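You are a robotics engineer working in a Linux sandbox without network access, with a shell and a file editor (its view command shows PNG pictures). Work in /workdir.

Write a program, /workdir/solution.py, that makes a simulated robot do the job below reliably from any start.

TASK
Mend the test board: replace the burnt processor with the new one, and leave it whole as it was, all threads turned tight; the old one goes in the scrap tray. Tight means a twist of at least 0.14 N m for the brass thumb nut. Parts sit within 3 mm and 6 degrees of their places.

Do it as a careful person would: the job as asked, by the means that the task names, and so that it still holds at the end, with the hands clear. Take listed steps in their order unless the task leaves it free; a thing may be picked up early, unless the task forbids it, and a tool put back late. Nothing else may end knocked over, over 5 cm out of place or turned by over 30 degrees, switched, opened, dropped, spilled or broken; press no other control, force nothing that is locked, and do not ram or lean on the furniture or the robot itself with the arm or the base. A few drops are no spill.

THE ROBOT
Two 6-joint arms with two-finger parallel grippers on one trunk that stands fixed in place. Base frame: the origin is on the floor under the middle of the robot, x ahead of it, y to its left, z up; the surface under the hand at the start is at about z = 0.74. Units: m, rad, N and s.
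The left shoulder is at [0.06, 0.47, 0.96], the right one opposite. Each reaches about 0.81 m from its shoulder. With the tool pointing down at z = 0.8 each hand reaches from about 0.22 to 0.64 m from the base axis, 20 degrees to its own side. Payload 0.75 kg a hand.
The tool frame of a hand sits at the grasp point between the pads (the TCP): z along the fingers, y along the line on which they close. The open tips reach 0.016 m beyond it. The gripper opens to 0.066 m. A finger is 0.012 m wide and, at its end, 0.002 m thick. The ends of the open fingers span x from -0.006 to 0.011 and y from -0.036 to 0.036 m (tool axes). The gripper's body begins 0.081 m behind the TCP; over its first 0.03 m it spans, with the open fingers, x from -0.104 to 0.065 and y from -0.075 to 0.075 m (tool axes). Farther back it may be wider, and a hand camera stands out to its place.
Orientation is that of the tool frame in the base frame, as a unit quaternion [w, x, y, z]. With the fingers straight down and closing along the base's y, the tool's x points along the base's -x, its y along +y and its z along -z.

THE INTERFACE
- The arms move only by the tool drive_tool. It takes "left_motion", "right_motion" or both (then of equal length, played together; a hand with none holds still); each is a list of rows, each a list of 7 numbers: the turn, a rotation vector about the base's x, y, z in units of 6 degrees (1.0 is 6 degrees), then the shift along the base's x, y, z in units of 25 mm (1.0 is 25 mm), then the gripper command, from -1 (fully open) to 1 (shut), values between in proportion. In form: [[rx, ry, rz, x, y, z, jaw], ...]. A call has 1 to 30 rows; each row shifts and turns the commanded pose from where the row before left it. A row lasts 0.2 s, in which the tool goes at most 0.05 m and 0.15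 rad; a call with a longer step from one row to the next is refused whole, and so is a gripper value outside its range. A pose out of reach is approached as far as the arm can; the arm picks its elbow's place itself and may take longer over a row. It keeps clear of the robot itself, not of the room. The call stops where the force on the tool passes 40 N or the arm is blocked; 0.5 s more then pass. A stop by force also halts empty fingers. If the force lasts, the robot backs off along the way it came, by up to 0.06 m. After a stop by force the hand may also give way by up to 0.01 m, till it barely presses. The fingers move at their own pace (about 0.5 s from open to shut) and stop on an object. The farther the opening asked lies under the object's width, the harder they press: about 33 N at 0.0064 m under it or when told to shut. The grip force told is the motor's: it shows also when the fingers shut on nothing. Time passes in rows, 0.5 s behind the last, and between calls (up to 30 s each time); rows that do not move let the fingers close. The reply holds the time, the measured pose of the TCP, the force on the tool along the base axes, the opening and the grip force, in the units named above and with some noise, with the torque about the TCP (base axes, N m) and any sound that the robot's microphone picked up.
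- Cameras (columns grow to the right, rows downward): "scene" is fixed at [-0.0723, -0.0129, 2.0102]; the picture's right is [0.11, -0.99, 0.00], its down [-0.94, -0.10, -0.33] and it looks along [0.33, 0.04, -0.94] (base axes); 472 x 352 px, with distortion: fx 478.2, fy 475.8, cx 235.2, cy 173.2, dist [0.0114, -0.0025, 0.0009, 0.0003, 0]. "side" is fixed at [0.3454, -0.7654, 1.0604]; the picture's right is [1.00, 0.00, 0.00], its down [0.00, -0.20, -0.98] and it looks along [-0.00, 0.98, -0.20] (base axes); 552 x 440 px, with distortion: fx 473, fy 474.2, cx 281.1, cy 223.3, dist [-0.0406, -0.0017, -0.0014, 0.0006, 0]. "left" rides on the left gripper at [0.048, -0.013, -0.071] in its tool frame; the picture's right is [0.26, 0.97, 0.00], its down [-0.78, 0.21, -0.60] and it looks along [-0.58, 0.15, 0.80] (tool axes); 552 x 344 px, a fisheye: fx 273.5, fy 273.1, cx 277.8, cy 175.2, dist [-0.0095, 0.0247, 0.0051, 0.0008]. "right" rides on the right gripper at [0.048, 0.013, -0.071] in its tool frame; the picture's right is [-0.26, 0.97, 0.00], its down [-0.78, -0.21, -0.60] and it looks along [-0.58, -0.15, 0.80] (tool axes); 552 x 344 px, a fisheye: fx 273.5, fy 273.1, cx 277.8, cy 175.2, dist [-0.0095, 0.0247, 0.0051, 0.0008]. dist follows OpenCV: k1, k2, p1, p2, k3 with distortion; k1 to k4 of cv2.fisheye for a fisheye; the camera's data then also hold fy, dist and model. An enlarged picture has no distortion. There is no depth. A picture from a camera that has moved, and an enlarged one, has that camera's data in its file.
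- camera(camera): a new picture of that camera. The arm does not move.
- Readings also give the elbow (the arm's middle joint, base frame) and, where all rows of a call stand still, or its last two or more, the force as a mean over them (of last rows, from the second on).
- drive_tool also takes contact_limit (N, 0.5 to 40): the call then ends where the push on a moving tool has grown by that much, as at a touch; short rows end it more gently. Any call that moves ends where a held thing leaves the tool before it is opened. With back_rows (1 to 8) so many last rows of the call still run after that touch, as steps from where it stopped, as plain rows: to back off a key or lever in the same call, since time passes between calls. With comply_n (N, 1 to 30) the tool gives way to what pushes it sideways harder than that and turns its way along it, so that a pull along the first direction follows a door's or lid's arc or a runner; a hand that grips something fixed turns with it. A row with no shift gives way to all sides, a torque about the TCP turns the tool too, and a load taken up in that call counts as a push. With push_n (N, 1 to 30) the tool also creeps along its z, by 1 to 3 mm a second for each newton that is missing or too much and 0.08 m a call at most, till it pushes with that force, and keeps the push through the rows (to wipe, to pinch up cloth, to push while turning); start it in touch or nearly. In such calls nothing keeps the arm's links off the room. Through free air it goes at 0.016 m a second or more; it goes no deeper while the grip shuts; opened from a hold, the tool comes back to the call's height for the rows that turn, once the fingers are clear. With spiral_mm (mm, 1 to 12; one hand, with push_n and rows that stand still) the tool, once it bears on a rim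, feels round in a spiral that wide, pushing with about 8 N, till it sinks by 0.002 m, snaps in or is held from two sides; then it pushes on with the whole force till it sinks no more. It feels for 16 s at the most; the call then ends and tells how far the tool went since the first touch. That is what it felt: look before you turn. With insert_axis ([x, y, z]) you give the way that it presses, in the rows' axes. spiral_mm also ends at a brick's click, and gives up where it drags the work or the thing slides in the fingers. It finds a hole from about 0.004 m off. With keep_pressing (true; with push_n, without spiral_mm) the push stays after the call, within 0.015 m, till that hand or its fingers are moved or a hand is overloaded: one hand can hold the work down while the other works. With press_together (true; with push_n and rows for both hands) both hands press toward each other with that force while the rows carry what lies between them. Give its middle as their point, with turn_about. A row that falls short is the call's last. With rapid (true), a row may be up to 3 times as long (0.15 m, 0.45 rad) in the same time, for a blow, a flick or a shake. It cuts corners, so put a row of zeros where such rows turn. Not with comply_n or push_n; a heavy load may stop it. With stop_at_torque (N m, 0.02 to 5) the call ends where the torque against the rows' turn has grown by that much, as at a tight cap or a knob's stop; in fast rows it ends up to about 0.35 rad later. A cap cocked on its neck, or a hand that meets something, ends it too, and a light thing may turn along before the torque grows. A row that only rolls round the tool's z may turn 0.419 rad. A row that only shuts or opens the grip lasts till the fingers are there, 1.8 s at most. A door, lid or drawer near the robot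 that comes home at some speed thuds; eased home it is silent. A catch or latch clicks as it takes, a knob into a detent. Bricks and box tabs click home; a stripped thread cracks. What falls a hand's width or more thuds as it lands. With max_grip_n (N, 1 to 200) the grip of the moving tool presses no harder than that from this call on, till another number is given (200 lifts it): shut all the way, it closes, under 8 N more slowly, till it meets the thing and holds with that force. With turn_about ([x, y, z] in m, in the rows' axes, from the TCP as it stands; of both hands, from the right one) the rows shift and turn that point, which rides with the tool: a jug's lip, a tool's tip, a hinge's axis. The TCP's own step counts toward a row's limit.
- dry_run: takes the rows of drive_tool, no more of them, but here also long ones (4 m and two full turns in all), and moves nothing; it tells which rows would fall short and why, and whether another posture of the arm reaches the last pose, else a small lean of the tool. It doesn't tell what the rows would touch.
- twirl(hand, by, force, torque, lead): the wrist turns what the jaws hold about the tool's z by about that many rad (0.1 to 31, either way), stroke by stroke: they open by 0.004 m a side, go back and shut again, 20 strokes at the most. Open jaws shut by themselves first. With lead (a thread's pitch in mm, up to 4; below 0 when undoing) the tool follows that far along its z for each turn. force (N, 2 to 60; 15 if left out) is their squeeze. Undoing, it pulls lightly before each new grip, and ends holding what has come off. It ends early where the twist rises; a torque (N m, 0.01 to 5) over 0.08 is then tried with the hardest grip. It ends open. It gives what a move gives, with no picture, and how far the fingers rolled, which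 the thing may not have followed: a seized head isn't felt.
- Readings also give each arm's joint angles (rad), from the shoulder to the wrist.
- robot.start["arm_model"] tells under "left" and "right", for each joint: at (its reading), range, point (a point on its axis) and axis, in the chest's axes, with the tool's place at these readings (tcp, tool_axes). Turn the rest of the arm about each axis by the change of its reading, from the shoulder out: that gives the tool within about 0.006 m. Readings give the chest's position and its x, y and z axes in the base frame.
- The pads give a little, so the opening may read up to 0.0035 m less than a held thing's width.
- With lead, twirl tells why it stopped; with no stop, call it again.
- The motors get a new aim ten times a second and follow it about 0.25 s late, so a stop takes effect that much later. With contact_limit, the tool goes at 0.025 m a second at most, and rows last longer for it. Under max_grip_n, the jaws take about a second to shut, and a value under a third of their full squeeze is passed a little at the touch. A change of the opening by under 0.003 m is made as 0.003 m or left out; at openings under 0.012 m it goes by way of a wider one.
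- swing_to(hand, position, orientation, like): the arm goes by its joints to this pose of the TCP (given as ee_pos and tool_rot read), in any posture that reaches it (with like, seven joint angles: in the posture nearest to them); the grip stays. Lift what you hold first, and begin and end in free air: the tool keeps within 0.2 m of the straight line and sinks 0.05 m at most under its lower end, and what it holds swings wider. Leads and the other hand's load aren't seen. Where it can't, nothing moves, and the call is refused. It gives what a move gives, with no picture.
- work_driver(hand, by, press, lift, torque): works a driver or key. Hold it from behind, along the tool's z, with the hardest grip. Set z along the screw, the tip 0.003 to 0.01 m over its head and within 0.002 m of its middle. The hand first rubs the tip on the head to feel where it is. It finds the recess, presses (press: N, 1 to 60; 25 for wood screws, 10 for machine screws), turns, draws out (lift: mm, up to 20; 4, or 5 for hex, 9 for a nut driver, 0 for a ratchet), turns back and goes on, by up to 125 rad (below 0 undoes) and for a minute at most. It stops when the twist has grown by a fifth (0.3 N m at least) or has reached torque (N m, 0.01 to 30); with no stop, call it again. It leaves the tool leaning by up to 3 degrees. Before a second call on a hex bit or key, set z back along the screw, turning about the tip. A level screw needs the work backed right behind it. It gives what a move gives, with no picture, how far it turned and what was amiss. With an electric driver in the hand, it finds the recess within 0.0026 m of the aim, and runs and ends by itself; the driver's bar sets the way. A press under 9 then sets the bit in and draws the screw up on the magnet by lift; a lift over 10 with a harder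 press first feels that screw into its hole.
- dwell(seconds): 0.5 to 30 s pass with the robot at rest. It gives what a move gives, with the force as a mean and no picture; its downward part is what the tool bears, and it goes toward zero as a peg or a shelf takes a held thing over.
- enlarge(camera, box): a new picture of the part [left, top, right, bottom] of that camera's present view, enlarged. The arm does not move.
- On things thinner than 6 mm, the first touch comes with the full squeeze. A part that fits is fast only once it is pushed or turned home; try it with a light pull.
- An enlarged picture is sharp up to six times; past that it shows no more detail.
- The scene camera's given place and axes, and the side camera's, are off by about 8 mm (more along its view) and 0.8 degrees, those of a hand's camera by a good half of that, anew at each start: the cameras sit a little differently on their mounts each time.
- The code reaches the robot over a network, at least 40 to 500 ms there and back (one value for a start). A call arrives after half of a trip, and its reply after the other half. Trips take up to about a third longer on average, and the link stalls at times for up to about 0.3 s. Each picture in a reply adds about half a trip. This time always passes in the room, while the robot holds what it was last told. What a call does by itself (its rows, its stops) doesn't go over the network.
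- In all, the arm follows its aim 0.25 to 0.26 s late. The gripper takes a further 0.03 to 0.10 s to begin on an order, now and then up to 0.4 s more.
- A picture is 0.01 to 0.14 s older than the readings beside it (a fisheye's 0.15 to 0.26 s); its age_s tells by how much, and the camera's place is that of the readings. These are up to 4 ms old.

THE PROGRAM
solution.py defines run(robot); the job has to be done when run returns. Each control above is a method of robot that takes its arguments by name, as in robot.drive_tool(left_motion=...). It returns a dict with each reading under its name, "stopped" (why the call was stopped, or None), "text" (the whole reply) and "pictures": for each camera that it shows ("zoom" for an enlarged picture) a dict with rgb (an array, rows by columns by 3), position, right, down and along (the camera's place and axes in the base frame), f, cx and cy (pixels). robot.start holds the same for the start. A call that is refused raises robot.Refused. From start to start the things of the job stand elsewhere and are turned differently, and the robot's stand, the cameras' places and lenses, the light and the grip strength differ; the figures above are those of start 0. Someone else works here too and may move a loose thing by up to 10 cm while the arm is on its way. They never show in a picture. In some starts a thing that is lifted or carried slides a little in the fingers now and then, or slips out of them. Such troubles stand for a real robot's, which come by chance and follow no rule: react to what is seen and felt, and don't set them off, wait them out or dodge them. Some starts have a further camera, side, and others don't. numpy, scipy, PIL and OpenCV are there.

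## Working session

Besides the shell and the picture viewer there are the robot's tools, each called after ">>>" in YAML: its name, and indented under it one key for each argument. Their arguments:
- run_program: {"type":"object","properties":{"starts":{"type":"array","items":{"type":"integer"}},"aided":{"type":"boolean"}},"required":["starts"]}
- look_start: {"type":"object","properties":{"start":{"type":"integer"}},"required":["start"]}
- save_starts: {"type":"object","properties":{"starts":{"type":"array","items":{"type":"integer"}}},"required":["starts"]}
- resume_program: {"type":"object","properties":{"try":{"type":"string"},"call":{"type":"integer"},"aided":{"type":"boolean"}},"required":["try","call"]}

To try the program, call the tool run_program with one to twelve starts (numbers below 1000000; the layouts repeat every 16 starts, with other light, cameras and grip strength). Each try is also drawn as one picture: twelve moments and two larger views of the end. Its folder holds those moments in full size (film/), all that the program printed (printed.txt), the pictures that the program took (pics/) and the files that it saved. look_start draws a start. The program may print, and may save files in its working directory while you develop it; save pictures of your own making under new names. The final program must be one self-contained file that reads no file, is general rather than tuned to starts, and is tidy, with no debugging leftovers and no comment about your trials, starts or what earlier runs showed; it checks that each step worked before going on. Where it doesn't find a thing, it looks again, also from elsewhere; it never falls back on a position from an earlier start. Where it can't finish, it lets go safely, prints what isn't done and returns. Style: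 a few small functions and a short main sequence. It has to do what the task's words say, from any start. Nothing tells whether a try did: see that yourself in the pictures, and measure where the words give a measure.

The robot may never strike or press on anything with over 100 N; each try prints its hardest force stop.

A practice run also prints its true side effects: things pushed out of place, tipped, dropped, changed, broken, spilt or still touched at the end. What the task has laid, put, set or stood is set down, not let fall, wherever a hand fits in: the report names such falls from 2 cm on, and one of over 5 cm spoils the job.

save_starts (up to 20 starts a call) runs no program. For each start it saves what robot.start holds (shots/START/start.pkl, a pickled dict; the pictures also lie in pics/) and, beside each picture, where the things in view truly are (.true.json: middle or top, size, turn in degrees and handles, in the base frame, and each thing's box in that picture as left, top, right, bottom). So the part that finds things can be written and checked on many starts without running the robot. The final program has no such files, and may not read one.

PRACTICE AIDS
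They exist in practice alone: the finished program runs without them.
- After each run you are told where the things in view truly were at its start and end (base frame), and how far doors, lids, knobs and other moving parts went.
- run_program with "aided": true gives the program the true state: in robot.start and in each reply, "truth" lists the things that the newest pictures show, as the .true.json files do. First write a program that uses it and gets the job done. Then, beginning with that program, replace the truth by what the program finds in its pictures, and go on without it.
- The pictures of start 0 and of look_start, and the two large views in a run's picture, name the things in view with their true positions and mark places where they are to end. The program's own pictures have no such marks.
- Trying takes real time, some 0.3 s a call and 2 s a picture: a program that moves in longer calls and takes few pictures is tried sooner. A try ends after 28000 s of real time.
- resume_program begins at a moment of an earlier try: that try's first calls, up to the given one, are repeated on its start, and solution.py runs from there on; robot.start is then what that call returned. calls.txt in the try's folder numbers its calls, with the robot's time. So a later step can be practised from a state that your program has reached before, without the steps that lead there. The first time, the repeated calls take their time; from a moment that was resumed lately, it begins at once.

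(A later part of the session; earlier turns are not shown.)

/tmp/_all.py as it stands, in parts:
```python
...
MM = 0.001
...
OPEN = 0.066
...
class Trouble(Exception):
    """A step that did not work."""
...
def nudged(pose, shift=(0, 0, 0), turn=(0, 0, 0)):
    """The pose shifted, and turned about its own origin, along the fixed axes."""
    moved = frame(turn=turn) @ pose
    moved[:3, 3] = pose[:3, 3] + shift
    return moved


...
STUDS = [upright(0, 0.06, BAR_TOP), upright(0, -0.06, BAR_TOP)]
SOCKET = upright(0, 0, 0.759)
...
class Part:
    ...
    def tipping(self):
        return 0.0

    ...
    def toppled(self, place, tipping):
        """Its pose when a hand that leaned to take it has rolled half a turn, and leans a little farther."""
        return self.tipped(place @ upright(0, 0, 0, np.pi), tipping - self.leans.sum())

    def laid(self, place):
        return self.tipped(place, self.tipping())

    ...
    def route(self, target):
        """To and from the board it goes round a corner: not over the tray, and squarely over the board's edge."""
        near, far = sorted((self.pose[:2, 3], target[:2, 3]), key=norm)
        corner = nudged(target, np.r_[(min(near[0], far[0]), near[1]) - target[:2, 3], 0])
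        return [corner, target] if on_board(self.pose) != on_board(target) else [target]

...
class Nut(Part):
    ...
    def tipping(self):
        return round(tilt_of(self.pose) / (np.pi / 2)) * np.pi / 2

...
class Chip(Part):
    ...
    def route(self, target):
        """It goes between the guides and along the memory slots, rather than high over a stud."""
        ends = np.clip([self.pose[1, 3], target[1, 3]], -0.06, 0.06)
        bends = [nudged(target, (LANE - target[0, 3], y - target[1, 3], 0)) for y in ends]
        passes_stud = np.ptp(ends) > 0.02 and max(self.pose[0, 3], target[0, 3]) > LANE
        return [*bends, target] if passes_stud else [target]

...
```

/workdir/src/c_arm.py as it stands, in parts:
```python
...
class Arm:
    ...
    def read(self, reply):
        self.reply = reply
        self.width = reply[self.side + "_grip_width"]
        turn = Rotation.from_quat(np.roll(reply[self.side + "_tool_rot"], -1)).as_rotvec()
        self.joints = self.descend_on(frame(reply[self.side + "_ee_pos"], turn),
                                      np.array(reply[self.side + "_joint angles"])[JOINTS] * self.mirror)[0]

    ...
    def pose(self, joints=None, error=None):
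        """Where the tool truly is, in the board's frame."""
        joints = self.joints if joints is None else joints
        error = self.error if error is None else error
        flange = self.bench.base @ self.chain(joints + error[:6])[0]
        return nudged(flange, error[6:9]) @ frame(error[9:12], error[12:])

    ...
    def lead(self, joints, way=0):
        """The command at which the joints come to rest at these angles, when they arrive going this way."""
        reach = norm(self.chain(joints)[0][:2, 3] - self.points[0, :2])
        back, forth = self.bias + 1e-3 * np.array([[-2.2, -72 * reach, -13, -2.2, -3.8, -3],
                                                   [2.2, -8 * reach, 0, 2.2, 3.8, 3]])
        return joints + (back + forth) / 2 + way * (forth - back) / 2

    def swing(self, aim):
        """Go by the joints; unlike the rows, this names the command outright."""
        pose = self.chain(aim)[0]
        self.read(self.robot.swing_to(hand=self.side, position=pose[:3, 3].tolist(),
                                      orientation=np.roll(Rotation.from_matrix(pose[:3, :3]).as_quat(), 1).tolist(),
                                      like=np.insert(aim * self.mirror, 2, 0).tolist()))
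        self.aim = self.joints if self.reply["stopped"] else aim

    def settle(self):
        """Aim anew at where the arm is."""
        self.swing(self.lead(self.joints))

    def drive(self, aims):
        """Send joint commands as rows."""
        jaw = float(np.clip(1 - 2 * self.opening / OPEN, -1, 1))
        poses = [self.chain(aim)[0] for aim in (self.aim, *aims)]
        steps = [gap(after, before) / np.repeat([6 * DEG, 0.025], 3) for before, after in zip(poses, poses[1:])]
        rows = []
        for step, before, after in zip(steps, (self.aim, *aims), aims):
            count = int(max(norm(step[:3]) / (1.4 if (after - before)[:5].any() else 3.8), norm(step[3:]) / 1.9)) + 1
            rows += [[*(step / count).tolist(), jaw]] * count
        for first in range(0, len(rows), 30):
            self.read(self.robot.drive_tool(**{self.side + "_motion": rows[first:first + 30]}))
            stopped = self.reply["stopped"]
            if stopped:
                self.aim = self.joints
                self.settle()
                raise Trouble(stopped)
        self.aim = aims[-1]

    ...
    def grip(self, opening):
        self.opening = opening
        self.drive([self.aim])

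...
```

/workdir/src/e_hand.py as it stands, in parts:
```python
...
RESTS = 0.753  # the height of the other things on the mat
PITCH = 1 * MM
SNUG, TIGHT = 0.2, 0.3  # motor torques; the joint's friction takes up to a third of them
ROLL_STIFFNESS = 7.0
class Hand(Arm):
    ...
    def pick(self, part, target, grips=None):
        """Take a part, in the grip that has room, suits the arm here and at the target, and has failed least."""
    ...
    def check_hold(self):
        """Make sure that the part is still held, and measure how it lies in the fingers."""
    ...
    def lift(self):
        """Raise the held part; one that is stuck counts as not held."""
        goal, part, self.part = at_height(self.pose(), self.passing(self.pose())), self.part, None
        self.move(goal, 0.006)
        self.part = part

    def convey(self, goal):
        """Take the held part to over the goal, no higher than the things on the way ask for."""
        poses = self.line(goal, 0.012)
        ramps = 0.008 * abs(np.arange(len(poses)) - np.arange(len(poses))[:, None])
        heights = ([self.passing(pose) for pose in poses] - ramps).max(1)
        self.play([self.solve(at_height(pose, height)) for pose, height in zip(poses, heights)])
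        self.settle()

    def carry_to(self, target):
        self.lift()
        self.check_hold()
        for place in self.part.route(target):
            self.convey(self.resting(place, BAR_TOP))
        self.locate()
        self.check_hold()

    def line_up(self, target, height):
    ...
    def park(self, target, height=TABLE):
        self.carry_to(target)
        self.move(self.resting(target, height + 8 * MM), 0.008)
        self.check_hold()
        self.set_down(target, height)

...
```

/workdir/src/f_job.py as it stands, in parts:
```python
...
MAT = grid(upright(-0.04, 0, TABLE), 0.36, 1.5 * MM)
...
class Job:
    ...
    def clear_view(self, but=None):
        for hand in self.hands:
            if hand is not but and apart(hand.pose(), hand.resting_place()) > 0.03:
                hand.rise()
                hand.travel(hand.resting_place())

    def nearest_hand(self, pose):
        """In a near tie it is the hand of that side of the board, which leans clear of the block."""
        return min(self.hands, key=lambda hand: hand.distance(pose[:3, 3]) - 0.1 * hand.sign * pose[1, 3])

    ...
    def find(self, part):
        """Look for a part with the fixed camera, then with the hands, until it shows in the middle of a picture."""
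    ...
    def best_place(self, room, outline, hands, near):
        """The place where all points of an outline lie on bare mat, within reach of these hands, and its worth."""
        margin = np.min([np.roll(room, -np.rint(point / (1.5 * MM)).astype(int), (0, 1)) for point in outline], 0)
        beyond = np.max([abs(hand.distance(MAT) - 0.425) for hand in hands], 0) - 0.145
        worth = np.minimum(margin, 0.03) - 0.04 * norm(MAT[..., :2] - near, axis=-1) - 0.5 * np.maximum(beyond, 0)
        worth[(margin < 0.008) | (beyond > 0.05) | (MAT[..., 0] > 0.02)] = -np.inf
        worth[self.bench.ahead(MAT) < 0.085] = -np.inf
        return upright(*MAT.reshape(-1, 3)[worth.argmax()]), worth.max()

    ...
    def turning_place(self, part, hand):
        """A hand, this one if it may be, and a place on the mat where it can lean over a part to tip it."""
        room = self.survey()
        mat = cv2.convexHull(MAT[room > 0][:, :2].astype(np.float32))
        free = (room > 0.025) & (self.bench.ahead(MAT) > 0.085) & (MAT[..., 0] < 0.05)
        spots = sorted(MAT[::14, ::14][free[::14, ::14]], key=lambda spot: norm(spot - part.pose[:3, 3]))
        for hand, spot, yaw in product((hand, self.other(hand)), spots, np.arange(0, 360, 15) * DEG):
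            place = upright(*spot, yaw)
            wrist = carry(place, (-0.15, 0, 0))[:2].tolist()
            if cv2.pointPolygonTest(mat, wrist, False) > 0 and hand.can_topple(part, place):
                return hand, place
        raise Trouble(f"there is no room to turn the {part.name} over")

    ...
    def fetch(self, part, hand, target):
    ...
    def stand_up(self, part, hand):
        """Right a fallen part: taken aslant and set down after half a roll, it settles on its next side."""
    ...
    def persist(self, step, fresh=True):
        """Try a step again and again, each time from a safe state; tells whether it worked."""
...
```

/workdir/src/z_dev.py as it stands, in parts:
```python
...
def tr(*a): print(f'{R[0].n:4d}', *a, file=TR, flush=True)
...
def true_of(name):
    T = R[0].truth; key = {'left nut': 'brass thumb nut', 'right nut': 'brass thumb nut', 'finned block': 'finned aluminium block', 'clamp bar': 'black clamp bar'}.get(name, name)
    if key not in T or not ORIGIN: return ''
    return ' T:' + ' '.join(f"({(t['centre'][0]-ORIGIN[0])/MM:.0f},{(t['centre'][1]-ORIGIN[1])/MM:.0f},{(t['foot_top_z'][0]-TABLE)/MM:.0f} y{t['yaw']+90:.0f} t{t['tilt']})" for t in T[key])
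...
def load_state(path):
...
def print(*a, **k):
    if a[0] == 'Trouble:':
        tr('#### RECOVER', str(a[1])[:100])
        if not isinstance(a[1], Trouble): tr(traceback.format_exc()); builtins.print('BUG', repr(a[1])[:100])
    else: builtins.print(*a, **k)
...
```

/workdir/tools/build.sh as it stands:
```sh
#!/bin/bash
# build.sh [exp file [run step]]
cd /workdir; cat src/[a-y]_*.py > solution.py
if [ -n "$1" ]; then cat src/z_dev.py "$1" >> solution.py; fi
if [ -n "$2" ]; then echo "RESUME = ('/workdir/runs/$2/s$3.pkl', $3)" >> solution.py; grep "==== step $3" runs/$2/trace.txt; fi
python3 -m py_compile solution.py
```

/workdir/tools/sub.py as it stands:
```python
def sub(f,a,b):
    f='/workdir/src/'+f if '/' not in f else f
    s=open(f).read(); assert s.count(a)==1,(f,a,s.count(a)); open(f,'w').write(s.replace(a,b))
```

```bash
cd /workdir && sed -n '71,130p' src/z_dev.py; cat exp/full.py; sed -n '/def stand_up/,/def fit_nut/p' bak/src_080/f_job.py; grep -n "^69[0-9]\|^70[0-2]" runs/081_start289/calls.txt | cut -c1-120; head -3 runs/081_start289/calls.txt | cut -c1-200
```

```text
wrap(Job, 'set_aside', lambda s, r, p, *a: f'{p.name} {pp(r)}')
wrap(Job, 'turning_place', lambda s, r, *a: f'{r[0].side} {pp(r[1])}')
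wrap(Hand, 'regrip', lambda s, r, n, a: f'z{(n.pose[2,3]-TABLE)/MM:.2f}')
def save_state(job, k):
    import copy
    def strip(o): return {k: v for k, v in o.__dict__.items() if k != 'robot'}
    class P(pickle.Pickler):
        def persistent_id(s, o): return 'robot' if o is R[0] else None
        def reducer_override(s, o):
            if type(o).__name__ in CLASSES: return (dict, ((('__c', type(o).__name__),),), None, None, iter(o.__dict__.items()))
            return NotImplemented
    P(open(f's{k}.pkl', 'wb')).dump(dict(job=job, origin=list(ORIGIN), n=R[0].n))
CLASSES = ('Job', 'Hand', 'Bench', 'View', 'Nut', 'Block', 'Chip', 'Tray', 'Bar')
def load_state(path):
    class U(pickle.Unpickler):
        def persistent_load(s, i): return R[0]
    d = U(open(path, 'rb')).load(); made = {}
    def build(o):
        if isinstance(o, list): return [build(v) for v in o]
        if isinstance(o, dict) and '__c' in o:
            if id(o) not in made:
                c = globals()[o['__c']]; made[id(o)] = x = c.__new__(c); x.__dict__.update({k: build(v) for k, v in o.items() if k != '__c'})
            return made[id(o)]
        return o
    ORIGIN[:] = d['origin']; R[0].n = d['n']; job = build(d['job']); fresh = Job.__new__(Job); job.robot = R[0]
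    for h in job.hands:
        if not hasattr(h, 'mirror'): h.mirror = m = np.array([h.sign, 1, 1, h.sign, 1, h.sign]); h.zero = h.zero * m; h.axes = h.axes * m[:, None]; h.joints = h.joints * m; h.aim = h.aim * m; h.last_seen = h.last_seen * m; h.error[:6] *= m
    job.bench.parts = [*job.nuts, job.block, job.burnt, job.fresh, job.tray]
    for p in job.bench.parts: p.misses = Counter(); p.decoys = []
    if not hasattr(job, 'bar'): job.bar = Bar('clamp bar', SEAT @ SLOT); job.spare = None
    return job
def side_look(bench, p, half=0.05, start=0):
    v = View(pickle.load(open('/workdir/shots/%d/start.pkl' % start, 'rb'))['pictures']['side']); v.pose = bench.base @ v.pose
    R[0].enlarge(camera='side', box=v.box_round(np.array(p) + cuboid(2*half, 0, -half*.8, half*.8)))
import builtins
def print(*a, **k):
    if a[0] == 'Trouble:':
        tr('#### RECOVER', str(a[1])[:100])
        if not isinstance(a[1], Trouble): tr(traceback.format_exc()); builtins.print('BUG', repr(a[1])[:100])
    else: builtins.print(*a, **k)
real_run = run
def run(robot):
    robot = Spy(robot)
    if 'finned aluminium block' in robot.truth and robot.start['time'] < 1: ORIGIN[:] = robot.truth['finned aluminium block'][0]['centre']
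    try: experiment(robot)
    except Exception as e: tr(traceback.format_exc()); print('FAILED', repr(e)[:200])
    finally: pickle.dump(LOG, open('log.pkl', 'wb')); pickle.dump(VIEWS, open('views.pkl', 'wb'))
RESUME = None
def experiment(robot):
    job, first = (load_state(RESUME[0]), RESUME[1]) if RESUME else (Job(robot), 0)
    for k, (_, step) in list(enumerate(job.steps()))[first:]:
        if k: save_state(job, k)
        tr(f'==== step {k}')
        if not job.persist(step): return print('FAILED at', k)
    print('DONE')
    def stand_up(self, part, hand):
        """Right a fallen part: taken leaning one way and set down leaning the other, it settles on its next side."""
        hand, place = self.turning_place(part, hand)
        self.fetch(part, hand, part.laid(place))
        self.spare = place
        hand.park(part.laid(place))
        for tipping in np.arange(part.tipping(), 0.1, -part.topple):
            turned = part.tipped(place, tipping - part.leans.sum())
            hand.pick(part, turned, [part.grip(tipping - part.leans[0])])
            hand.park(turned)

    def fit_nut(self, nut, stud):
690:690 915.8 s drive_tool
691:691 917.1 s dwell
692:692 917.2 s camera
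693:693 917.9 s enlarge
694:694 918.8 s drive_tool
695:695 919.7 s drive_tool
696:696 921.4 s drive_tool
697:697 922.2 s swing_to
698:698 923.7 s drive_tool
699:699 928.7 s drive_tool
700:700 929.5 s swing_to
701:701 929.7 s enlarge
702:702 930.0 s enlarge
1 1.3 s swing_to
2 3.8 s swing_to
3 3.9 s camera
```

```bash
cd /workdir && python3 - <<'E'
exec(open('/workdir/tools/sub.py').read())
sub('f_job.py','''        for tipping in np.arange(part.tipping(), 0.1, -part.topple):
            self.fetch(part, hand, part.laid(place))
            self.spare = place
            hand.park(part.laid(place))
            hand.pick(part, part.toppled(place, tipping), [part.grip(tipping - part.leans[0])])
            hand.park(part.toppled(place, tipping))
''','''        for _ in range(2):
            self.fetch(part, hand, part.laid(place))
            self.spare, tipping = place, part.tipping()
            hand.park(part.laid(place))
            if tipping:
                hand.pick(part, part.toppled(place, tipping), [part.grip(tipping - part.leans[0])])
                hand.park(part.toppled(place, tipping))
            if tipping <= part.topple:
                return
''')
sub('c_arm.py','''        """Aim anew at where the arm is."""
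        self.swing(self.lead(self.joints))
''','''        """Aim anew at where the arm is; close to the robot's body that is refused, and it backs away first."""
        for _ in range(8):
            with suppress(self.robot.Refused):
                return self.swing(self.lead(self.joints))
            self.send([[0, 0, 0, 0.4, 0, 0.1]])
        raise Trouble(f"the {self.side} arm is hemmed in")

    def send(self, rows):
        jaw = float(np.clip(1 - 2 * self.opening / OPEN, -1, 1))
        self.read(self.robot.drive_tool(**{self.side + "_motion": [[*row, jaw] for row in rows]}))
        return self.reply["stopped"]
''')
sub('c_arm.py','''        jaw = float(np.clip(1 - 2 * self.opening / OPEN, -1, 1))
        poses = [self.chain''','''        poses = [self.chain''')
sub('c_arm.py','''            rows += [[*(step / count).tolist(), jaw]] * count
        for first in range(0, len(rows), 30):
            self.read(self.robot.drive_tool(**{self.side + "_motion": rows[first:first + 30]}))
            stopped = self.reply["stopped"]
            if stopped:
''','''            rows += [(step / count).tolist()] * count
        for first in range(0, len(rows), 30):
            stopped = self.send(rows[first:first + 30])
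            if stopped:
''')
sub('e_hand.py','''        self.lift()
        self.check_hold()
        for place in self.part.route(target):
''','''        self.lift()
        self.check_hold()
        ahead = self.bench.ahead(self.pose()[:3, 3])
        if ahead < ROOM_TO_ROLL - 0.01:
            self.convey(nudged(self.pose(), (ROOM_TO_ROLL - ahead, 0, 0)))
        for place in self.part.route(target):
''')
sub('e_hand.py','''PITCH = 1 * MM
''','''ROOM_TO_ROLL = 0.085  # so far ahead of the platform, the gripper may face any way
PITCH = 1 * MM
''')
sub('f_job.py','worth[self.bench.ahead(MAT) < 0.085]','worth[self.bench.ahead(MAT) < ROOM_TO_ROLL]')
sub('f_job.py','(self.bench.ahead(MAT) > 0.085)','(self.bench.ahead(MAT) > ROOM_TO_ROLL)')
E
cat > exp/one.py <<'E'
RESUME = None
def experiment(robot):
    job = load_state('/workdir/runs/081_start289/s21.pkl')
    for h in job.hands: h.read(robot.start); h.aim = h.joints; h.settle()
    part = job.nuts[0]; hand = job.nearest_hand(STUDS[0])
    def right():
        fallen = part.tipping(); job.find(part)
        if fallen or part.tipping(): job.stand_up(part, hand)
        job.fetch(part, hand, SOCKET)
        if part.tipping(): raise Trouble('still over')
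        hand.park(part.laid(job.spare))
    ok = job.persist(right); job.clear_view(); job.robot.camera(camera='scene'); tr('#### END', ok, true_of(part.name)); print(ok)
E
tools/build.sh exp/one.py; grep -n "0\.085" src/*.py
```

```text
src/a_base.py:29:PLATFORM_FRONT, PLATFORM_TOP, COLUMN = 0.172, 0.832, 0.085
src/d_parts.py:209:    body = cuboid(0.110, 0.085, 0, 22 * MM)
src/e_hand.py:5:ROOM_TO_ROLL = 0.085  # so far ahead of the platform, the gripper may face any way
```

>>> resume_program:
  try: "081_start289"
  call: 700
  aided: true

```text
start 289: the program ran to its end; ended at 1378 s after 391 calls; force stops 0; side effects: none; picture: runs/082_start289/film.png
truly, at the start (base frame, m): new processor middle [0.31, 0.062, 0.755], turned -91.0 degrees; finned aluminium block middle [0.412, 0.212, 0.78], turned -90.0 degrees; black clamp bar middle [0.412, 0.212, 0.773], turned -90.0 degrees; brass thumb nut middle [0.412, 0.272, 0.788], turned -90.0 degrees; brass thumb nut middle [0.412, 0.152, 0.788], turned -90.0 degrees; rig scrap top [0.424, 0.036, 0.744], turned 24.0 degrees; pink chip rest middle [0.31, 0.062, 0.746], turned -91.0 degrees; scrap tray middle [0.424, 0.036, 0.751], turned 24.0 degrees; disk caddy middle [0.387, -0.163, 0.745], turned -87.0 degrees; black blower middle [0.267, -0.165, 0.745], turned -98.0 degrees; swab tube middle [0.315, 0.607, 0.781], turned -90.0 degrees; copper heat pipe middle [0.497, -0.258, 0.753], turned -90.0 degrees; test board leaflet middle [0.655, 0.116, 0.873], turned -88.0 degrees; pink chip rest middle [0.262, 0.417, 0.746], turned -90.0 degrees; pink cooler rest middle [0.497, -0.26, 0.748], turned -90.0 degrees; blue main board middle [0.327, -0.31, 0.748], turned -88.0 degrees
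truly, at the end (base frame, m): new processor middle [0.31, 0.062, 0.755], turned -91.0 degrees; finned aluminium block middle [0.412, 0.212, 0.78], turned -90.0 degrees; black clamp bar middle [0.412, 0.212, 0.774], turned -90.0 degrees; brass thumb nut middle [0.268, 0.314, 0.75], turned -47.0 degrees; brass thumb nut middle [0.343, 0.0, 0.75], turned 81.0 degrees; rig scrap top [0.424, 0.036, 0.744], turned 24.0 degrees; swab tube middle [0.315, 0.607, 0.781], turned -90.0 degrees; pink chip rest middle [0.262, 0.417, 0.746], turned -90.0 degrees; green swab lid middle [0.315, 0.663, 0.748], turned -90.0 degrees; yellow dusting brush middle [0.315, 0.72, 0.785], turned -90.0 degrees; blue main board middle [0.327, -0.31, 0.748], turned -88.0 degrees; orange spray cap middle [0.315, 0.775, 0.752], turned -90.0 degrees; blue spray bottle middle [0.315, 0.835, 0.793], turned -90.0 degrees; white cleaning caddy middle [0.5, 0.74, 0.754], turned -90.0 degrees; pink cooler rest middle [0.497, -0.26, 0.748], turned -90.0 degrees; right lid hinge middle [0.597, -0.365, 0.766], turned -85.0 degrees
True
```

```bash
cd /workdir && grep -v "scrap tray\|find:" runs/082_start289/trace.txt | cut -c1-170 | head -70
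```

```text
 565 turning_place: left [-148.  102.    0.] y45.0 t0.0
 573 fit: left nut [-200.4   99.8   16.7] y-64.0 t87.2 d[-1.9  1.   5.9] m0.72 of 5 T:(-194,89,-4 y-65 t90) (-69,-212,0 y171 t0)
 579 fit: left nut [-199.5   98.4   14.5] y-64.5 t87.4 d[ 0.9 -1.3 -2.1] m0.77 of 1 T:(-194,89,-4 y-65 t90) (-69,-212,0 y171 t0)
 593 sink: 0.4,-1.4,27.5 0.6,-0.4,25.5 -0.0,0.0,23.7 -0.6,1.1,22.0 -0.4,0.3,20.3 -0.5,0.5,20.2 -0.6,0.6,20.1 -0.7,0.6,20.0 -0.8,0.7,19.9 -1.0,0.7,19.9 F4.2
 593    xx lower: something is in the way at the left nut
 593 #### RECOVER something is in the way at the left nut
 603 turning_place: left [-148.  102.    0.] y45.0 t0.0
 611 fit: left nut [-199.7   97.8   15.3] y-64.8 t89.2 d[ 1.7 -1.1  0.4] m0.74 of 5 T:(-194,89,-4 y-65 t90) (-69,-212,0 y171 t0)
 617 fit: left nut [-200.2   97.5   14.4] y-64.0 t90.9 d[-0.5 -0.3 -0.9] m0.72 of 1 T:(-194,89,-4 y-65 t90) (-69,-212,0 y171 t0)
 624 trim: 7 calls, miss [-0.1 -0.3  1.5]
 641 sink: 0.3,-0.8,28.1 -0.5,0.3,26.2 -0.5,0.3,25.1 -0.2,-0.0,22.5 -0.0,0.2,20.5 0.2,0.4,19.0 0.6,-0.3,17.2 0.8,-0.6,14.9 0.7,-0.3,14.0 -0.4,0.6,10.9 -0.4,0.6,8.9 -0.2,0
 641 lower: l [-190.7   85.    27.6] y25.8 t178.4 F[0.6 0.  4.2] w34.0 g0.1 off [ 0.5 -0.6  1.9]
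 643    xx close_on: the fingers missed the left nut
 643 #### RECOVER the fingers missed the left nut
 655 turning_place: left [-148.  102.    0.] y45.0 t0.0
 661 locate: FAILED
 663 fit: left nut [-184.    68.5   23.5] y-64.1 t179.6 d[-2.1 -2.   2.5] m0.88 of 1 T:(-184,69,0 y253 t180) (-69,-212,0 y171 t0)
 668 locate: FAILED
 669 fit: left nut [-184.5   68.3   21.8] y-63.6 t179.7 d[-0.4 -0.3 -1.7] m0.97 of 1 T:(-184,69,0 y253 t180) (-69,-212,0 y171 t0)
 688 sink: 0.0,-0.4,30.3 -0.1,0.1,28.5 -0.3,0.2,26.8 0.9,-0.3,25.1 -0.2,0.5,22.5 -0.3,0.4,20.2 -0.2,0.3,18.5 -0.4,0.6,16.0 0.1,-0.3,14.1 -0.5,-0.0,12.1 1.1,-1.1,11.3 -0.1
 688 lower: l [-187.    69.    16.2] y161.2 t179.2 F[-5.9  6.5 34.9] w33.1 g0.0 off [ 0.3 -0.3 -2.7]
 690 close_on: l [-187.5   67.3   16.1] y161.0 t179.3 F[-4.4  2.2 11.5] w20.5 g32.7
 692 fit: left nut [-184.    65.    50.2] y-63.7 t177.9 d[ 1.5 -0.5  2.1] m0.78 of 15 T:(-185,67,26 y252 t180) (-69,-212,0 y171 t0)
 692 check_hold: [ 4.2 -0.2 -7.9] tilt [-2.3  0.9]
 700 fit: left nut [-149.2  102.8   53. ] y44.7 t179.4 d[0.1 0.3 0.4] m0.76 of 15 T:(-149,102,28 y1 t178) (-69,-212,0 y171 t0)
 700 check_hold: [ 4.5 -0.1 -8.2] tilt [-3.1  0.9]
 702 fit: left nut [-147.7  101.3   32.1] y44.9 t179.7 d[0.  0.1 0. ] m0.75 of 15 T:(-148,100,7 y1 t177) (-69,-212,0 y171 t0)
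 702 check_hold: [ 4.6 -0.1 -8.2] tilt [-3.4  0.9]
 708 sink: 1.1,-1.2,10.8 1.6,-1.0,9.4 -0.1,0.7,7.3 -0.5,0.8,6.2 -0.3,0.8,6.1 -0.1,0.6,6.0 F31.3
 708 lower: l [-148.1   98.5   16.3] y-89.8 t176.3 F[-5.7  4.7 31.3] w20.5 g33.0 off [-0.1  0.6  0. ]
 718 fit: left nut [-149.2  101.9   21.9] y45.9 t180.0 d[ 0.6  1.5 -2.8] m0.99 of 1 T:(-148,102,0 y2 t180) (-69,-212,0 y171 t0)
 728 fit: left nut [-148.3  102.3   24. ] y45.4 t179.5 d[0.9 0.4 2. ] m0.98 of 1 T:(-148,102,0 y2 t180) (-69,-212,0 y171 t0)
 748 sink: 2.1,1.2,28.3 0.5,-0.4,27.3 -0.8,0.0,26.3 -1.4,0.4,23.5 -2.0,-0.6,21.6 1.4,0.7,18.2 0.6,0.3,16.8 -0.3,-1.2,16.3 -1.4,-1.3,14.7 -1.7,0.8,11.2 0.4,1.0,8.6 -0.3,-1
 748 lower: l [-143.6  108.    15. ] y45.0 t143.0 F[ 3.9  5.4 18.7] w33.8 g0.1 off [-1.7 -1.  -1.8]
 750 close_on: l [-143.2  107.5   15. ] y45.2 t143.1 F[-2.1  1.8  8.3] w20.1 g32.5
 752 fit: left nut [-148.5  102.3   47.1] y45.3 t176.2 d[-0.1 -0.1 -1.6] m0.68 of 15 T:(-148,102,25 y2 t180) (-69,-212,0 y171 t0)
 752 check_hold: [10.4  0.1 -1.5] tilt [-31.4   0.2]
 758 fit: left nut [-135.1  112.5   38. ] y-135.4 t94.5 d[-0.   0.5 -0. ] m0.41 of 15 T:(-143,104,21 y222 t92) (-69,-212,0 y171 t0)
 758 check_hold: [10.6 -0.3 -1.7] tilt [-32.7   0.2]
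 760 fit: left nut [-137.1  111.9   19.2] y-135.5 t94.7 d[ 0.3  0.1 -0.1] m0.42 of 15 T:(-145,104,1 y220 t94) (-69,-212,0 y171 t0)
 760 check_hold: [10.9 -0.2 -1.9] tilt [-33.9   0.2]
 765 sink: 2.0,0.0,8.4 2.2,0.2,7.1 1.1,-0.1,6.6 1.2,-0.1,6.5 1.3,-0.1,6.5 F10.3
 765 lower: l [-142.6  105.8   20.2] y-135.1 t130.2 F[-3.8  2.2 10.3] w20.1 g32.8 off [ 1.3 -0.1  0.5]
 779 fit: left nut [-137.2  109.2   15.8] y-135.5 t91.7 d[-2.4 -2.   4.2] m0.72 of 5 T:(-144,103,-4 y224 t90) (-69,-212,0 y171 t0)
 790 fit: left nut [-136.2  110.5   13.4] y-135.8 t90.3 d[ 1.   1.3 -2.5] m0.70 of 1 T:(-144,103,-4 y224 t90) (-69,-212,0 y171 t0)
 801 trim: 11 calls, miss [ 0.5 -0.2  0. ]
 815 sink: 0.1,0.2,25.6 1.3,-0.1,24.4 0.5,0.1,21.9 -0.2,0.6,20.1 -0.6,0.0,17.7 -0.9,0.1,16.3 -0.4,-0.4,14.3 -0.5,-0.2,11.9 -0.2,0.0,9.8 1.6,-1.0,7.9 0.5,-0.4,5.4 0.4,-0.4
 815 lower: l [-149.    98.6   18.7] y-135.7 t179.4 F[-4.1  2.3  3.4] w34.0 g0.0 off [-0.2  0.3 -6. ]
 816 close_on: l [-149.    98.5   18.6] y-135.9 t179.5 F[-2.9  1.1  1.2] w20.1 g32.6
 818 fit: left nut [-137.7  110.    36.1] y-135.6 t88.4 d[-0.2 -0.1 -1.4] m0.58 of 15 T:(-145,103,20 y224 t90) (-69,-212,0 y171 t0)
 818 check_hold: [17.3 -0.1  6.8] tilt [-57.3   0.5]
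 824 fit: left nut [-157.7   89.5   38.7] y45.7 t90.5 d[ 0.  -0.1  0.2] m0.54 of 15 T:(-149,97,21 y44 t92) (-69,-212,0 y171 t0)
 824 check_hold: [17.4 -0.2  6.6] tilt [-57.3   0.8]
 826 fit: left nut [-158.9   91.2   18.7] y44.4 t90.5 d[ 0.  -0.1  0. ] m0.54 of 15 T:(-150,99,1 y42 t91) (-69,-212,0 y171 t0)
 826 check_hold: [17.4 -0.3  6.6] tilt [-57.3   0.9]
 832 sink: -2.0,0.5,10.6 0.7,-1.3,8.8 0.2,-1.1,7.9 0.4,-1.3,7.5 0.7,-1.6,6.6 0.9,-1.9,6.1 F21.7
 832 lower: l [-145.   102.3   17. ] y44.0 t178.3 F[-4.8  4.7 21.7] w20.1 g33.0 off [ 0.9 -1.9  0.1]
 842 fit: left nut [-157.7   89.6   15.7] y43.6 t86.9 d[-0.2  0.3  4.9] m0.77 of 5 T:(-149,98,-5 y43 t90) (-69,-212,0 y171 t0)
 852 fit: left nut [-155.9   90.9   14.4] y43.5 t88.2 d[ 1.8  1.3 -1.3] m0.58 of 1 T:(-149,98,-5 y43 t90) (-69,-212,0 y171 t0)
 872 sink: 0.9,-0.2,26.8 0.3,-0.4,24.4 -0.3,-0.2,22.9 0.4,0.4,21.0 0.1,0.6,19.2 0.3,-0.6,17.4 0.1,-0.2,15.2 0.4,-0.0,13.4 -0.7,0.4,11.7 -0.1,0.6,8.9 -0.1,-0.2,7.1 -0.8,0.
 872 lower: l [-140.8  104.7   17.2] y43.7 t144.6 F[2.7 0.4 4.1] w34.0 g0.1 off [-2.2 -2.2 -5.3]
 873 close_on: l [-140.8  104.5   16.9] y43.9 t144.6 F[ 5.4 -0.5  6.7] w20.1 g33.0
 875 fit: left nut [-157.    90.3   36.1] y43.6 t88.5 d[-0.4 -0.8 -1.5] m0.56 of 15 T:(-150,98,19 y44 t90) (-69,-212,0 y171 t0)
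 875 check_hold: [15.  -0.3 15.5] tilt [-45.9  -0.2]
 881 fit: left nut [-144.8  102.1   27.1] y-135.3 t7.3 d[-0.5 -0.4 -0.2] m0.65 of 15 T:(-146,100,25 y267 t8) (-69,-212,0 y171 t0)
 881 check_hold: [14.7 -0.4 16.1] tilt [-46.6   0.1]
 883 fit: left nut [-145.2  102.8    7.7] y-135.2 t6.3 d[-0.2 -0.1 -0. ] m0.68 of 15 T:(-146,101,5 y268 t7) (-69,-212,0 y171 t0)
 883 check_hold: [14.6 -0.4 16.2] tilt [-46.6   0.1]
 888 sink: 3.7,-0.5,9.9 3.3,-0.6,9.3 1.5,-0.7,7.5 0.9,-0.6,6.7 0.8,-0.5,6.5 F8.8
 888 lower: l [-144.1  104.    22.7] y-135.2 t131.2 F[-4.3  1.1  8.8] w20.1 g32.9 off [ 0.8 -0.5  0.5]
```

```bash
cd /workdir && tools/build.sh exp/full.py
```

```text
(no output)
```

>>> run_program:
  starts: [413,412,263,278,288,259,411,267]
  aided: true

```text
start 413: the program ran to its end; ended at 1538 s after 1241 calls; force stops 0; side effects: none; picture: runs/083_start413/film.png
truly, at the start (base frame, m): new processor middle [0.278, -0.009, 0.755], turned -59.0 degrees; finned aluminium block middle [0.362, 0.212, 0.78], turned -90.0 degrees; black clamp bar middle [0.362, 0.212, 0.773], turned -90.0 degrees; brass thumb nut middle [0.362, 0.272, 0.788], turned -90.0 degrees; brass thumb nut middle [0.362, 0.152, 0.788], turned -90.0 degrees; rig scrap top [0.387, 0.012, 0.744], turned -90.0 degrees; scrap tray middle [0.387, 0.012, 0.751], turned -90.0 degrees; pink chip rest middle [0.278, -0.009, 0.746], turned -59.0 degrees; disk caddy middle [0.337, -0.163, 0.745], turned -87.0 degrees; black blower middle [0.217, -0.165, 0.745], turned -98.0 degrees; test board leaflet middle [0.601, 0.12, 0.873], turned -84.0 degrees; copper heat pipe middle [0.447, -0.258, 0.753], turned -90.0 degrees; pink chip rest middle [0.212, 0.417, 0.746],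 turned -90.0 degrees; pink cooler rest middle [0.447, -0.26, 0.748], turned -90.0 degrees; swab tube middle [0.265, 0.607, 0.781], turned -90.0 degrees; blue main board middle [0.277, -0.31, 0.748], turned -88.0 degrees
truly, at the end (base frame, m): new processor middle [0.362, 0.212, 0.761], turned -90.0 degrees; finned aluminium block middle [0.362, 0.212, 0.78], turned -90.0 degrees; black clamp bar middle [0.363, 0.212, 0.774], turned -90.0 degrees; brass thumb nut middle [0.362, 0.272, 0.789], turned 40.0 degrees; brass thumb nut middle [0.362, 0.152, 0.788], turned -74.0 degrees; burnt processor middle [0.38, 0.021, 0.746], turned -90.0 degrees; rig scrap top [0.387, 0.012, 0.744], turned -90.0 degrees; swab tube middle [0.265, 0.607, 0.781], turned -90.0 degrees; green swab lid middle [0.265, 0.663, 0.748], turned -90.0 degrees; pink chip rest middle [0.212, 0.417, 0.746], turned -90.0 degrees; yellow dusting brush middle [0.265, 0.72, 0.785], turned -90.0 degrees; blue main board middle [0.277, -0.31, 0.748], turned -88.0 degrees; orange spray cap middle [0.265, 0.775, 0.752], turned -90.0 degrees; right lid hinge middle [0.547, -0.365, 0.766], turned -85.0 degrees; white cleaning caddy middle [0.45, 0.74, 0.754], turned -90.0 degrees; blue spray bottle middle [0.265, 0.835, 0.793], turned -90.0 degrees
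DONE

start 412: the program ran to its end; ended at 1504 s after 1273 calls; force stops 0; side effects: none; picture: runs/083_start412/film.png
truly, at the start (base frame, m): new processor middle [0.323, -0.138, 0.755], turned -119.0 degrees; finned aluminium block middle [0.412, 0.112, 0.78], turned -90.0 degrees; black clamp bar middle [0.412, 0.112, 0.773], turned -90.0 degrees; brass thumb nut middle [0.412, 0.172, 0.788], turned -90.0 degrees; brass thumb nut middle [0.412, 0.052, 0.788], turned -90.0 degrees; rig scrap top [0.437, -0.088, 0.744], turned -90.0 degrees; pink chip rest middle [0.323, -0.138, 0.746], turned -119.0 degrees; scrap tray middle [0.437, -0.088, 0.751], turned -90.0 degrees; pink chip rest middle [0.262, 0.317, 0.746], turned -90.0 degrees; disk caddy middle [0.387, -0.263, 0.745], turned -87.0 degrees; black blower middle [0.267, -0.265, 0.745], turned -98.0 degrees; swab tube middle [0.315, 0.507, 0.781], turned -90.0 degrees; copper heat pipe middle [0.497, -0.358, 0.753], turned -90.0 degrees; test board leaflet middle [0.735, -0.022, 0.873], turned -88.0 degrees; green swab lid middle [0.315, 0.563, 0.748], turned -90.0 degrees; pink cooler rest middle [0.497, -0.36, 0.748], turned -90.0 degrees
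truly, at the end (base frame, m): new processor middle [0.412, 0.112, 0.761], turned -90.0 degrees; finned aluminium block middle [0.412, 0.112, 0.78], turned -90.0 degrees; black clamp bar middle [0.413, 0.111, 0.774], turned -90.0 degrees; brass thumb nut middle [0.412, 0.172, 0.789], turned 37.0 degrees; brass thumb nut middle [0.412, 0.052, 0.788], turned 131.0 degrees; burnt processor middle [0.431, -0.082, 0.746], turned -89.0 degrees; rig scrap top [0.437, -0.088, 0.744], turned -90.0 degrees; swab tube middle [0.315, 0.507, 0.781], turned -90.0 degrees; yellow dusting brush middle [0.315, 0.62, 0.785], turned -90.0 degrees; green swab lid middle [0.315, 0.563, 0.748], turned -90.0 degrees; blue main board middle [0.327, -0.41, 0.748], turned -88.0 degrees; orange spray cap middle [0.315, 0.675, 0.752], turned -90.0 degrees; blue spray bottle middle [0.315, 0.735, 0.793], turned -90.0 degrees; pink chip rest middle [0.262, 0.317, 0.746], turned -90.0 degrees; pink cooler rest middle [0.497, -0.36, 0.748], turned -90.0 degrees; black blower middle [0.267, -0.265, 0.745], turned -98.0 degrees
DONE

start 263: the program ran to its end; ended at 1460 s after 1090 calls; force stops 0; side effects: none; picture: runs/083_start263/film.png
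truly, at the start (base frame, m): new processor middle [0.284, 0.05, 0.755], turned -80.0 degrees; finned aluminium block middle [0.462, 0.162, 0.78], turned -90.0 degrees; black clamp bar middle [0.462, 0.162, 0.773], turned -90.0 degrees; brass thumb nut middle [0.462, 0.222, 0.788], turned -90.0 degrees; brass thumb nut middle [0.462, 0.102, 0.788], turned -90.0 degrees; rig scrap top [0.471, -0.03, 0.744], turned -80.0 degrees; scrap tray middle [0.471, -0.03, 0.751], turned -80.0 degrees; pink chip rest middle [0.284, 0.05, 0.746], turned -80.0 degrees; black blower middle [0.317, -0.215, 0.745], turned -98.0 degrees; pink chip rest middle [0.312, 0.367, 0.746], turned -90.0 degrees; disk caddy middle [0.437, -0.213, 0.745], turned -87.0 degrees; swab tube middle [0.365, 0.557, 0.781], turned -90.0 degrees; copper heat pipe middle [0.547, -0.308, 0.753], turned -90.0 degrees; blue main board middle [0.377, -0.36, 0.748], turned -88.0 degrees; pink cooler rest middle [0.547, -0.31, 0.748], turned -90.0 degrees; green swab lid middle [0.365, 0.613, 0.748], turned -90.0 degrees
truly, at the end (base frame, m): new processor middle [0.462, 0.162, 0.761], turned -90.0 degrees; finned aluminium block middle [0.462, 0.162, 0.78], turned -90.0 degrees; black clamp bar middle [0.463, 0.161, 0.773], turned -90.0 degrees; brass thumb nut middle [0.462, 0.222, 0.789], turned 17.0 degrees; brass thumb nut middle [0.462, 0.102, 0.788], turned -39.0 degrees; burnt processor middle [0.463, -0.022, 0.746], turned -79.0 degrees; rig scrap top [0.471, -0.03, 0.744], turned -81.0 degrees; swab tube middle [0.365, 0.557, 0.781], turned -90.0 degrees; yellow dusting brush middle [0.365, 0.67, 0.785], turned -90.0 degrees; green swab lid middle [0.365, 0.613, 0.748], turned -90.0 degrees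; pink chip rest middle [0.312, 0.367, 0.746], turned -90.0 degrees; blue main board middle [0.377, -0.36, 0.748], turned -88.0 degrees; orange spray cap middle [0.365, 0.725, 0.752], turned -90.0 degrees; blue spray bottle middle [0.365, 0.785, 0.793], turned -90.0 degrees; black blower middle [0.317, -0.215, 0.745], turned -98.0 degrees; pink cooler rest middle [0.547, -0.31, 0.748], turned -90.0 degrees
DONE

start 278: the program ran to its end; ended at 1918 s after 1273 calls; force stops 2, the hardest at 40 N; side effects: none; picture: runs/083_start278/film.png
truly, at the start (base frame, m): new processor middle [0.311, -0.234, 0.755], turned -104.0 degrees; finned aluminium block middle [0.462, -0.038, 0.78], turned -90.0 degrees; black clamp bar middle [0.462, -0.038, 0.773], turned -90.0 degrees; brass thumb nut middle [0.462, 0.022, 0.788], turned -90.0 degrees; brass thumb nut middle [0.462, -0.098, 0.788], turned -90.0 degrees; rig scrap top [0.457, -0.213, 0.744], turned -103.0 degrees; pink chip rest middle [0.311, -0.234, 0.746], turned -104.0 degrees; scrap tray middle [0.457, -0.213, 0.751], turned -103.0 degrees; pink chip rest middle [0.312, 0.167, 0.746], turned -90.0 degrees; black blower middle [0.317, -0.415, 0.745], turned -98.0 degrees; disk caddy middle [0.437, -0.413, 0.745], turned -87.0 degrees; swab tube middle [0.365, 0.357, 0.781], turned -90.0 degrees; copper heat pipe middle [0.547, -0.508, 0.753], turned -90.0 degrees; blue main board middle [0.377, -0.56, 0.748], turned -88.0 degrees
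truly, at the end (base frame, m): new processor middle [0.462, -0.038, 0.761], turned -90.0 degrees; finned aluminium block middle [0.462, -0.038, 0.78], turned -90.0 degrees; black clamp bar middle [0.463, -0.037, 0.774], turned -90.0 degrees; brass thumb nut middle [0.462, 0.022, 0.789], turned -1.0 degrees; brass thumb nut middle [0.462, -0.098, 0.788], turned -91.0 degrees; burnt processor middle [0.446, -0.22, 0.746], turned -102.0 degrees; rig scrap top [0.457, -0.213, 0.744], turned -103.0 degrees; yellow dusting brush middle [0.365, 0.47, 0.785], turned -90.0 degrees; blue spray bottle middle [0.365, 0.585, 0.793], turned -90.0 degrees; orange spray cap middle [0.365, 0.525, 0.752], turned -90.0 degrees; blue main board middle [0.377, -0.56, 0.748], turned -88.0 degrees; swab tube middle [0.365, 0.357, 0.781], turned -90.0 degrees; green swab lid middle [0.365, 0.413, 0.748], turned -90.0 degrees; black blower middle [0.317, -0.415, 0.745], turned -98.0 degrees; disk caddy middle [0.437, -0.413, 0.745], turned -87.0 degrees; copper heat pipe middle [0.547, -0.508, 0.753], turned -90.0 degrees
DONE

start 288: the program ran to its end; ended at 1693 s after 1302 calls; force stops 0; side effects: none; picture: runs/083_start288/film.png
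truly, at the start (base frame, m): new processor middle [0.267, 0.008, 0.755], turned -86.0 degrees; finned aluminium block middle [0.412, 0.112, 0.78], turned -90.0 degrees; black clamp bar middle [0.412, 0.112, 0.773], turned -90.0 degrees; brass thumb nut middle [0.412, 0.172, 0.788], turned -90.0 degrees; brass thumb nut middle [0.412, 0.052, 0.788], turned -90.0 degrees; rig scrap top [0.437, -0.088, 0.744], turned -90.0 degrees; scrap tray middle [0.437, -0.088, 0.751], turned -90.0 degrees; disk caddy middle [0.387, -0.263, 0.745], turned -87.0 degrees; pink chip rest middle [0.267, 0.008, 0.746], turned -86.0 degrees; black blower middle [0.267, -0.265, 0.745], turned -98.0 degrees; copper heat pipe middle [0.497, -0.358, 0.753], turned -90.0 degrees; pink cooler rest middle [0.497, -0.36, 0.748], turned -90.0 degrees; pink chip rest middle [0.262, 0.317, 0.746], turned -90.0 degrees; test board leaflet middle [0.689, 0.059, 0.873], turned -72.0 degrees; blue main board middle [0.327, -0.41, 0.748], turned -88.0 degrees; left lid hinge middle [0.597, -0.395, 0.766], turned -95.0 degrees
truly, at the end (base frame, m): new processor middle [0.412, 0.112, 0.761], turned -90.0 degrees; finned aluminium block middle [0.412, 0.112, 0.78], turned -90.0 degrees; black clamp bar middle [0.413, 0.111, 0.774], turned -90.0 degrees; brass thumb nut middle [0.412, 0.172, 0.789], turned 52.0 degrees; brass thumb nut middle [0.412, 0.052, 0.788], turned -54.0 degrees; burnt processor middle [0.43, -0.08, 0.746], turned -91.0 degrees; rig scrap top [0.437, -0.088, 0.744], turned -90.0 degrees; swab tube middle [0.315, 0.507, 0.781], turned -90.0 degrees; yellow dusting brush middle [0.315, 0.62, 0.785], turned -90.0 degrees; green swab lid middle [0.315, 0.563, 0.748], turned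 -90.0 degrees; blue main board middle [0.327, -0.41, 0.748], turned -88.0 degrees; orange spray cap middle [0.315, 0.675, 0.752], turned -90.0 degrees; blue spray bottle middle [0.315, 0.735, 0.793], turned -90.0 degrees; pink chip rest middle [0.262, 0.317, 0.746], turned -90.0 degrees; pink cooler rest middle [0.497, -0.36, 0.748], turned -90.0 degrees; black blower middle [0.267, -0.265, 0.745], turned -98.0 degrees
DONE

start 259: the program ran to its end; ended at 1728 s after 1062 calls; force stops 0; side effects: none; picture: runs/083_start259/film.png
truly, at the start (base frame, m): new processor middle [0.273, -0.03, 0.755], turned -61.0 degrees; finned aluminium block middle [0.412, 0.112, 0.78], turned -90.0 degrees; black clamp bar middle [0.412, 0.112, 0.773], turned -90.0 degrees; brass thumb nut middle [0.412, 0.172, 0.788], turned -90.0 degrees; brass thumb nut middle [0.412, 0.052, 0.788], turned -90.0 degrees; rig scrap top [0.437, -0.088, 0.744], turned -90.0 degrees; pink chip rest middle [0.273, -0.03, 0.746], turned -61.0 degrees; scrap tray middle [0.437, -0.088, 0.751], turned -90.0 degrees; disk caddy middle [0.387, -0.263, 0.745], turned -87.0 degrees; black blower middle [0.267, -0.265, 0.745], turned -98.0 degrees; pink chip rest middle [0.262, 0.317, 0.746], turned -90.0 degrees; test board leaflet middle [0.627, 0.028, 0.873], turned -91.0 degrees; copper heat pipe middle [0.497, -0.358, 0.753], turned -90.0 degrees; swab tube middle [0.315, 0.507, 0.781], turned -90.0 degrees; pink cooler rest middle [0.497, -0.36, 0.748], turned -90.0 degrees; blue main board middle [0.327, -0.41, 0.748], turned -88.0 degrees
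truly, at the end (base frame, m): new processor middle [0.412, 0.112, 0.761], turned -90.0 degrees; finned aluminium block middle [0.412, 0.112, 0.78], turned -90.0 degrees; black clamp bar middle [0.413, 0.111, 0.774], turned -90.0 degrees; brass thumb nut middle [0.412, 0.172, 0.789], turned -46.0 degrees; brass thumb nut middle [0.412, 0.052, 0.788], turned -84.0 degrees; burnt processor middle [0.431, -0.079, 0.746], turned -91.0 degrees; rig scrap top [0.437, -0.088, 0.744], turned -90.0 degrees; swab tube middle [0.315, 0.507, 0.781], turned -90.0 degrees; yellow dusting brush middle [0.315, 0.62, 0.785], turned -90.0 degrees; green swab lid middle [0.315, 0.563, 0.748], turned -90.0 degrees; blue main board middle [0.327, -0.41, 0.748], turned -88.0 degrees; orange spray cap middle [0.315, 0.675, 0.752], turned -90.0 degrees; blue spray bottle middle [0.315, 0.735, 0.793], turned -90.0 degrees; pink chip rest middle [0.262, 0.317, 0.746], turned -90.0 degrees; pink cooler rest middle [0.497, -0.36, 0.748], turned -90.0 degrees; white cleaning caddy middle [0.5, 0.64, 0.754], turned -90.0 degrees
DONE

start 411: the program ran to its end; ended at 2822 s after 2009 calls; force stops 0; side effects: none; picture: runs/083_start411/film.png
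truly, at the start (base frame, m): new processor middle [0.302, 0.016, 0.755], turned -81.0 degrees; finned aluminium block middle [0.462, 0.062, 0.78], turned -90.0 degrees; black clamp bar middle [0.462, 0.062, 0.773], turned -90.0 degrees; brass thumb nut middle [0.462, 0.122, 0.788], turned -90.0 degrees; brass thumb nut middle [0.462, 0.002, 0.788], turned -90.0 degrees; rig scrap top [0.487, -0.138, 0.744], turned -90.0 degrees; pink chip rest middle [0.302, 0.016, 0.746], turned -81.0 degrees; scrap tray middle [0.487, -0.138, 0.751], turned -90.0 degrees; pink chip rest middle [0.312, 0.267, 0.746], turned -90.0 degrees; black blower middle [0.317, -0.315, 0.745], turned -98.0 degrees; disk caddy middle [0.437, -0.313, 0.745], turned -87.0 degrees; swab tube middle [0.365, 0.457, 0.781], turned -90.0 degrees; test board leaflet middle [0.693, -0.077, 0.873], turned -91.0 degrees; green swab lid middle [0.365, 0.513, 0.748], turned -90.0 degrees; copper heat pipe middle [0.547, -0.408, 0.753], turned -90.0 degrees; yellow dusting brush middle [0.365, 0.57, 0.785], turned -90.0 degrees
truly, at the end (base frame, m): new processor middle [0.462, 0.062, 0.761], turned -90.0 degrees; finned aluminium block middle [0.462, 0.062, 0.78], turned -90.0 degrees; black clamp bar middle [0.463, 0.061, 0.773], turned -90.0 degrees; brass thumb nut middle [0.462, 0.122, 0.789], turned -8.0 degrees; brass thumb nut middle [0.462, 0.002, 0.788], turned -74.0 degrees; burnt processor middle [0.477, -0.147, 0.746], turned -90.0 degrees; rig scrap top [0.486, -0.138, 0.744], turned -90.0 degrees; yellow dusting brush middle [0.365, 0.57, 0.785], turned -90.0 degrees; swab tube middle [0.365, 0.457, 0.781], turned -90.0 degrees; green swab lid middle [0.365, 0.513, 0.748], turned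 -90.0 degrees; orange spray cap middle [0.365, 0.625, 0.752], turned -90.0 degrees; blue main board middle [0.377, -0.46, 0.748], turned -88.0 degrees; blue spray bottle middle [0.365, 0.685, 0.793], turned -90.0 degrees; black blower middle [0.317, -0.315, 0.745], turned -98.0 degrees; pink chip rest middle [0.312, 0.267, 0.746], turned -90.0 degrees; disk caddy middle [0.437, -0.313, 0.745], turned -87.0 degrees
DONE

start 267: the program ran to its end; ended at 1457 s after 1221 calls; force stops 0; side effects: none; picture: runs/083_start267/film.png
truly, at the start (base frame, m): new processor middle [0.302, 0.016, 0.755], turned -81.0 degrees; finned aluminium block middle [0.462, 0.062, 0.78], turned -90.0 degrees; black clamp bar middle [0.462, 0.062, 0.773], turned -90.0 degrees; brass thumb nut middle [0.462, 0.122, 0.788], turned -90.0 degrees; brass thumb nut middle [0.462, 0.002, 0.788], turned -90.0 degrees; rig scrap top [0.487, -0.138, 0.744], turned -90.0 degrees; pink chip rest middle [0.312, 0.267, 0.746], turned -90.0 degrees; pink chip rest middle [0.302, 0.016, 0.746], turned -81.0 degrees; swab tube middle [0.365, 0.457, 0.781], turned -90.0 degrees; black blower middle [0.317, -0.315, 0.745], turned -98.0 degrees; scrap tray middle [0.487, -0.138, 0.751], turned -90.0 degrees; disk caddy middle [0.437, -0.313, 0.745], turned -87.0 degrees; green swab lid middle [0.365, 0.513, 0.748], turned -90.0 degrees; yellow dusting brush middle [0.365, 0.57, 0.785], turned -90.0 degrees
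truly, at the end (base frame, m): new processor middle [0.462, 0.062, 0.761], turned -90.0 degrees; finned aluminium block middle [0.462, 0.062, 0.78], turned -90.0 degrees; black clamp bar middle [0.463, 0.061, 0.774], turned -90.0 degrees; brass thumb nut middle [0.462, 0.122, 0.789], turned 109.0 degrees; brass thumb nut middle [0.462, 0.002, 0.788], turned -120.0 degrees; burnt processor middle [0.478, -0.146, 0.746], turned -90.0 degrees; rig scrap top [0.487, -0.138, 0.744], turned -90.0 degrees; yellow dusting brush middle [0.365, 0.57, 0.785], turned -90.0 degrees; swab tube middle [0.365, 0.457, 0.781], turned -90.0 degrees; green swab lid middle [0.365, 0.513, 0.748], turned -90.0 degrees; orange spray cap middle [0.365, 0.625, 0.752], turned -90.0 degrees; blue main board middle [0.377, -0.46, 0.748], turned -88.0 degrees; blue spray bottle middle [0.365, 0.685, 0.793], turned -90.0 degrees; black blower middle [0.317, -0.315, 0.745], turned -98.0 degrees; disk caddy middle [0.437, -0.313, 0.745], turned -87.0 degrees; pink chip rest middle [0.312, 0.267, 0.746], turned -90.0 degrees
DONE
```

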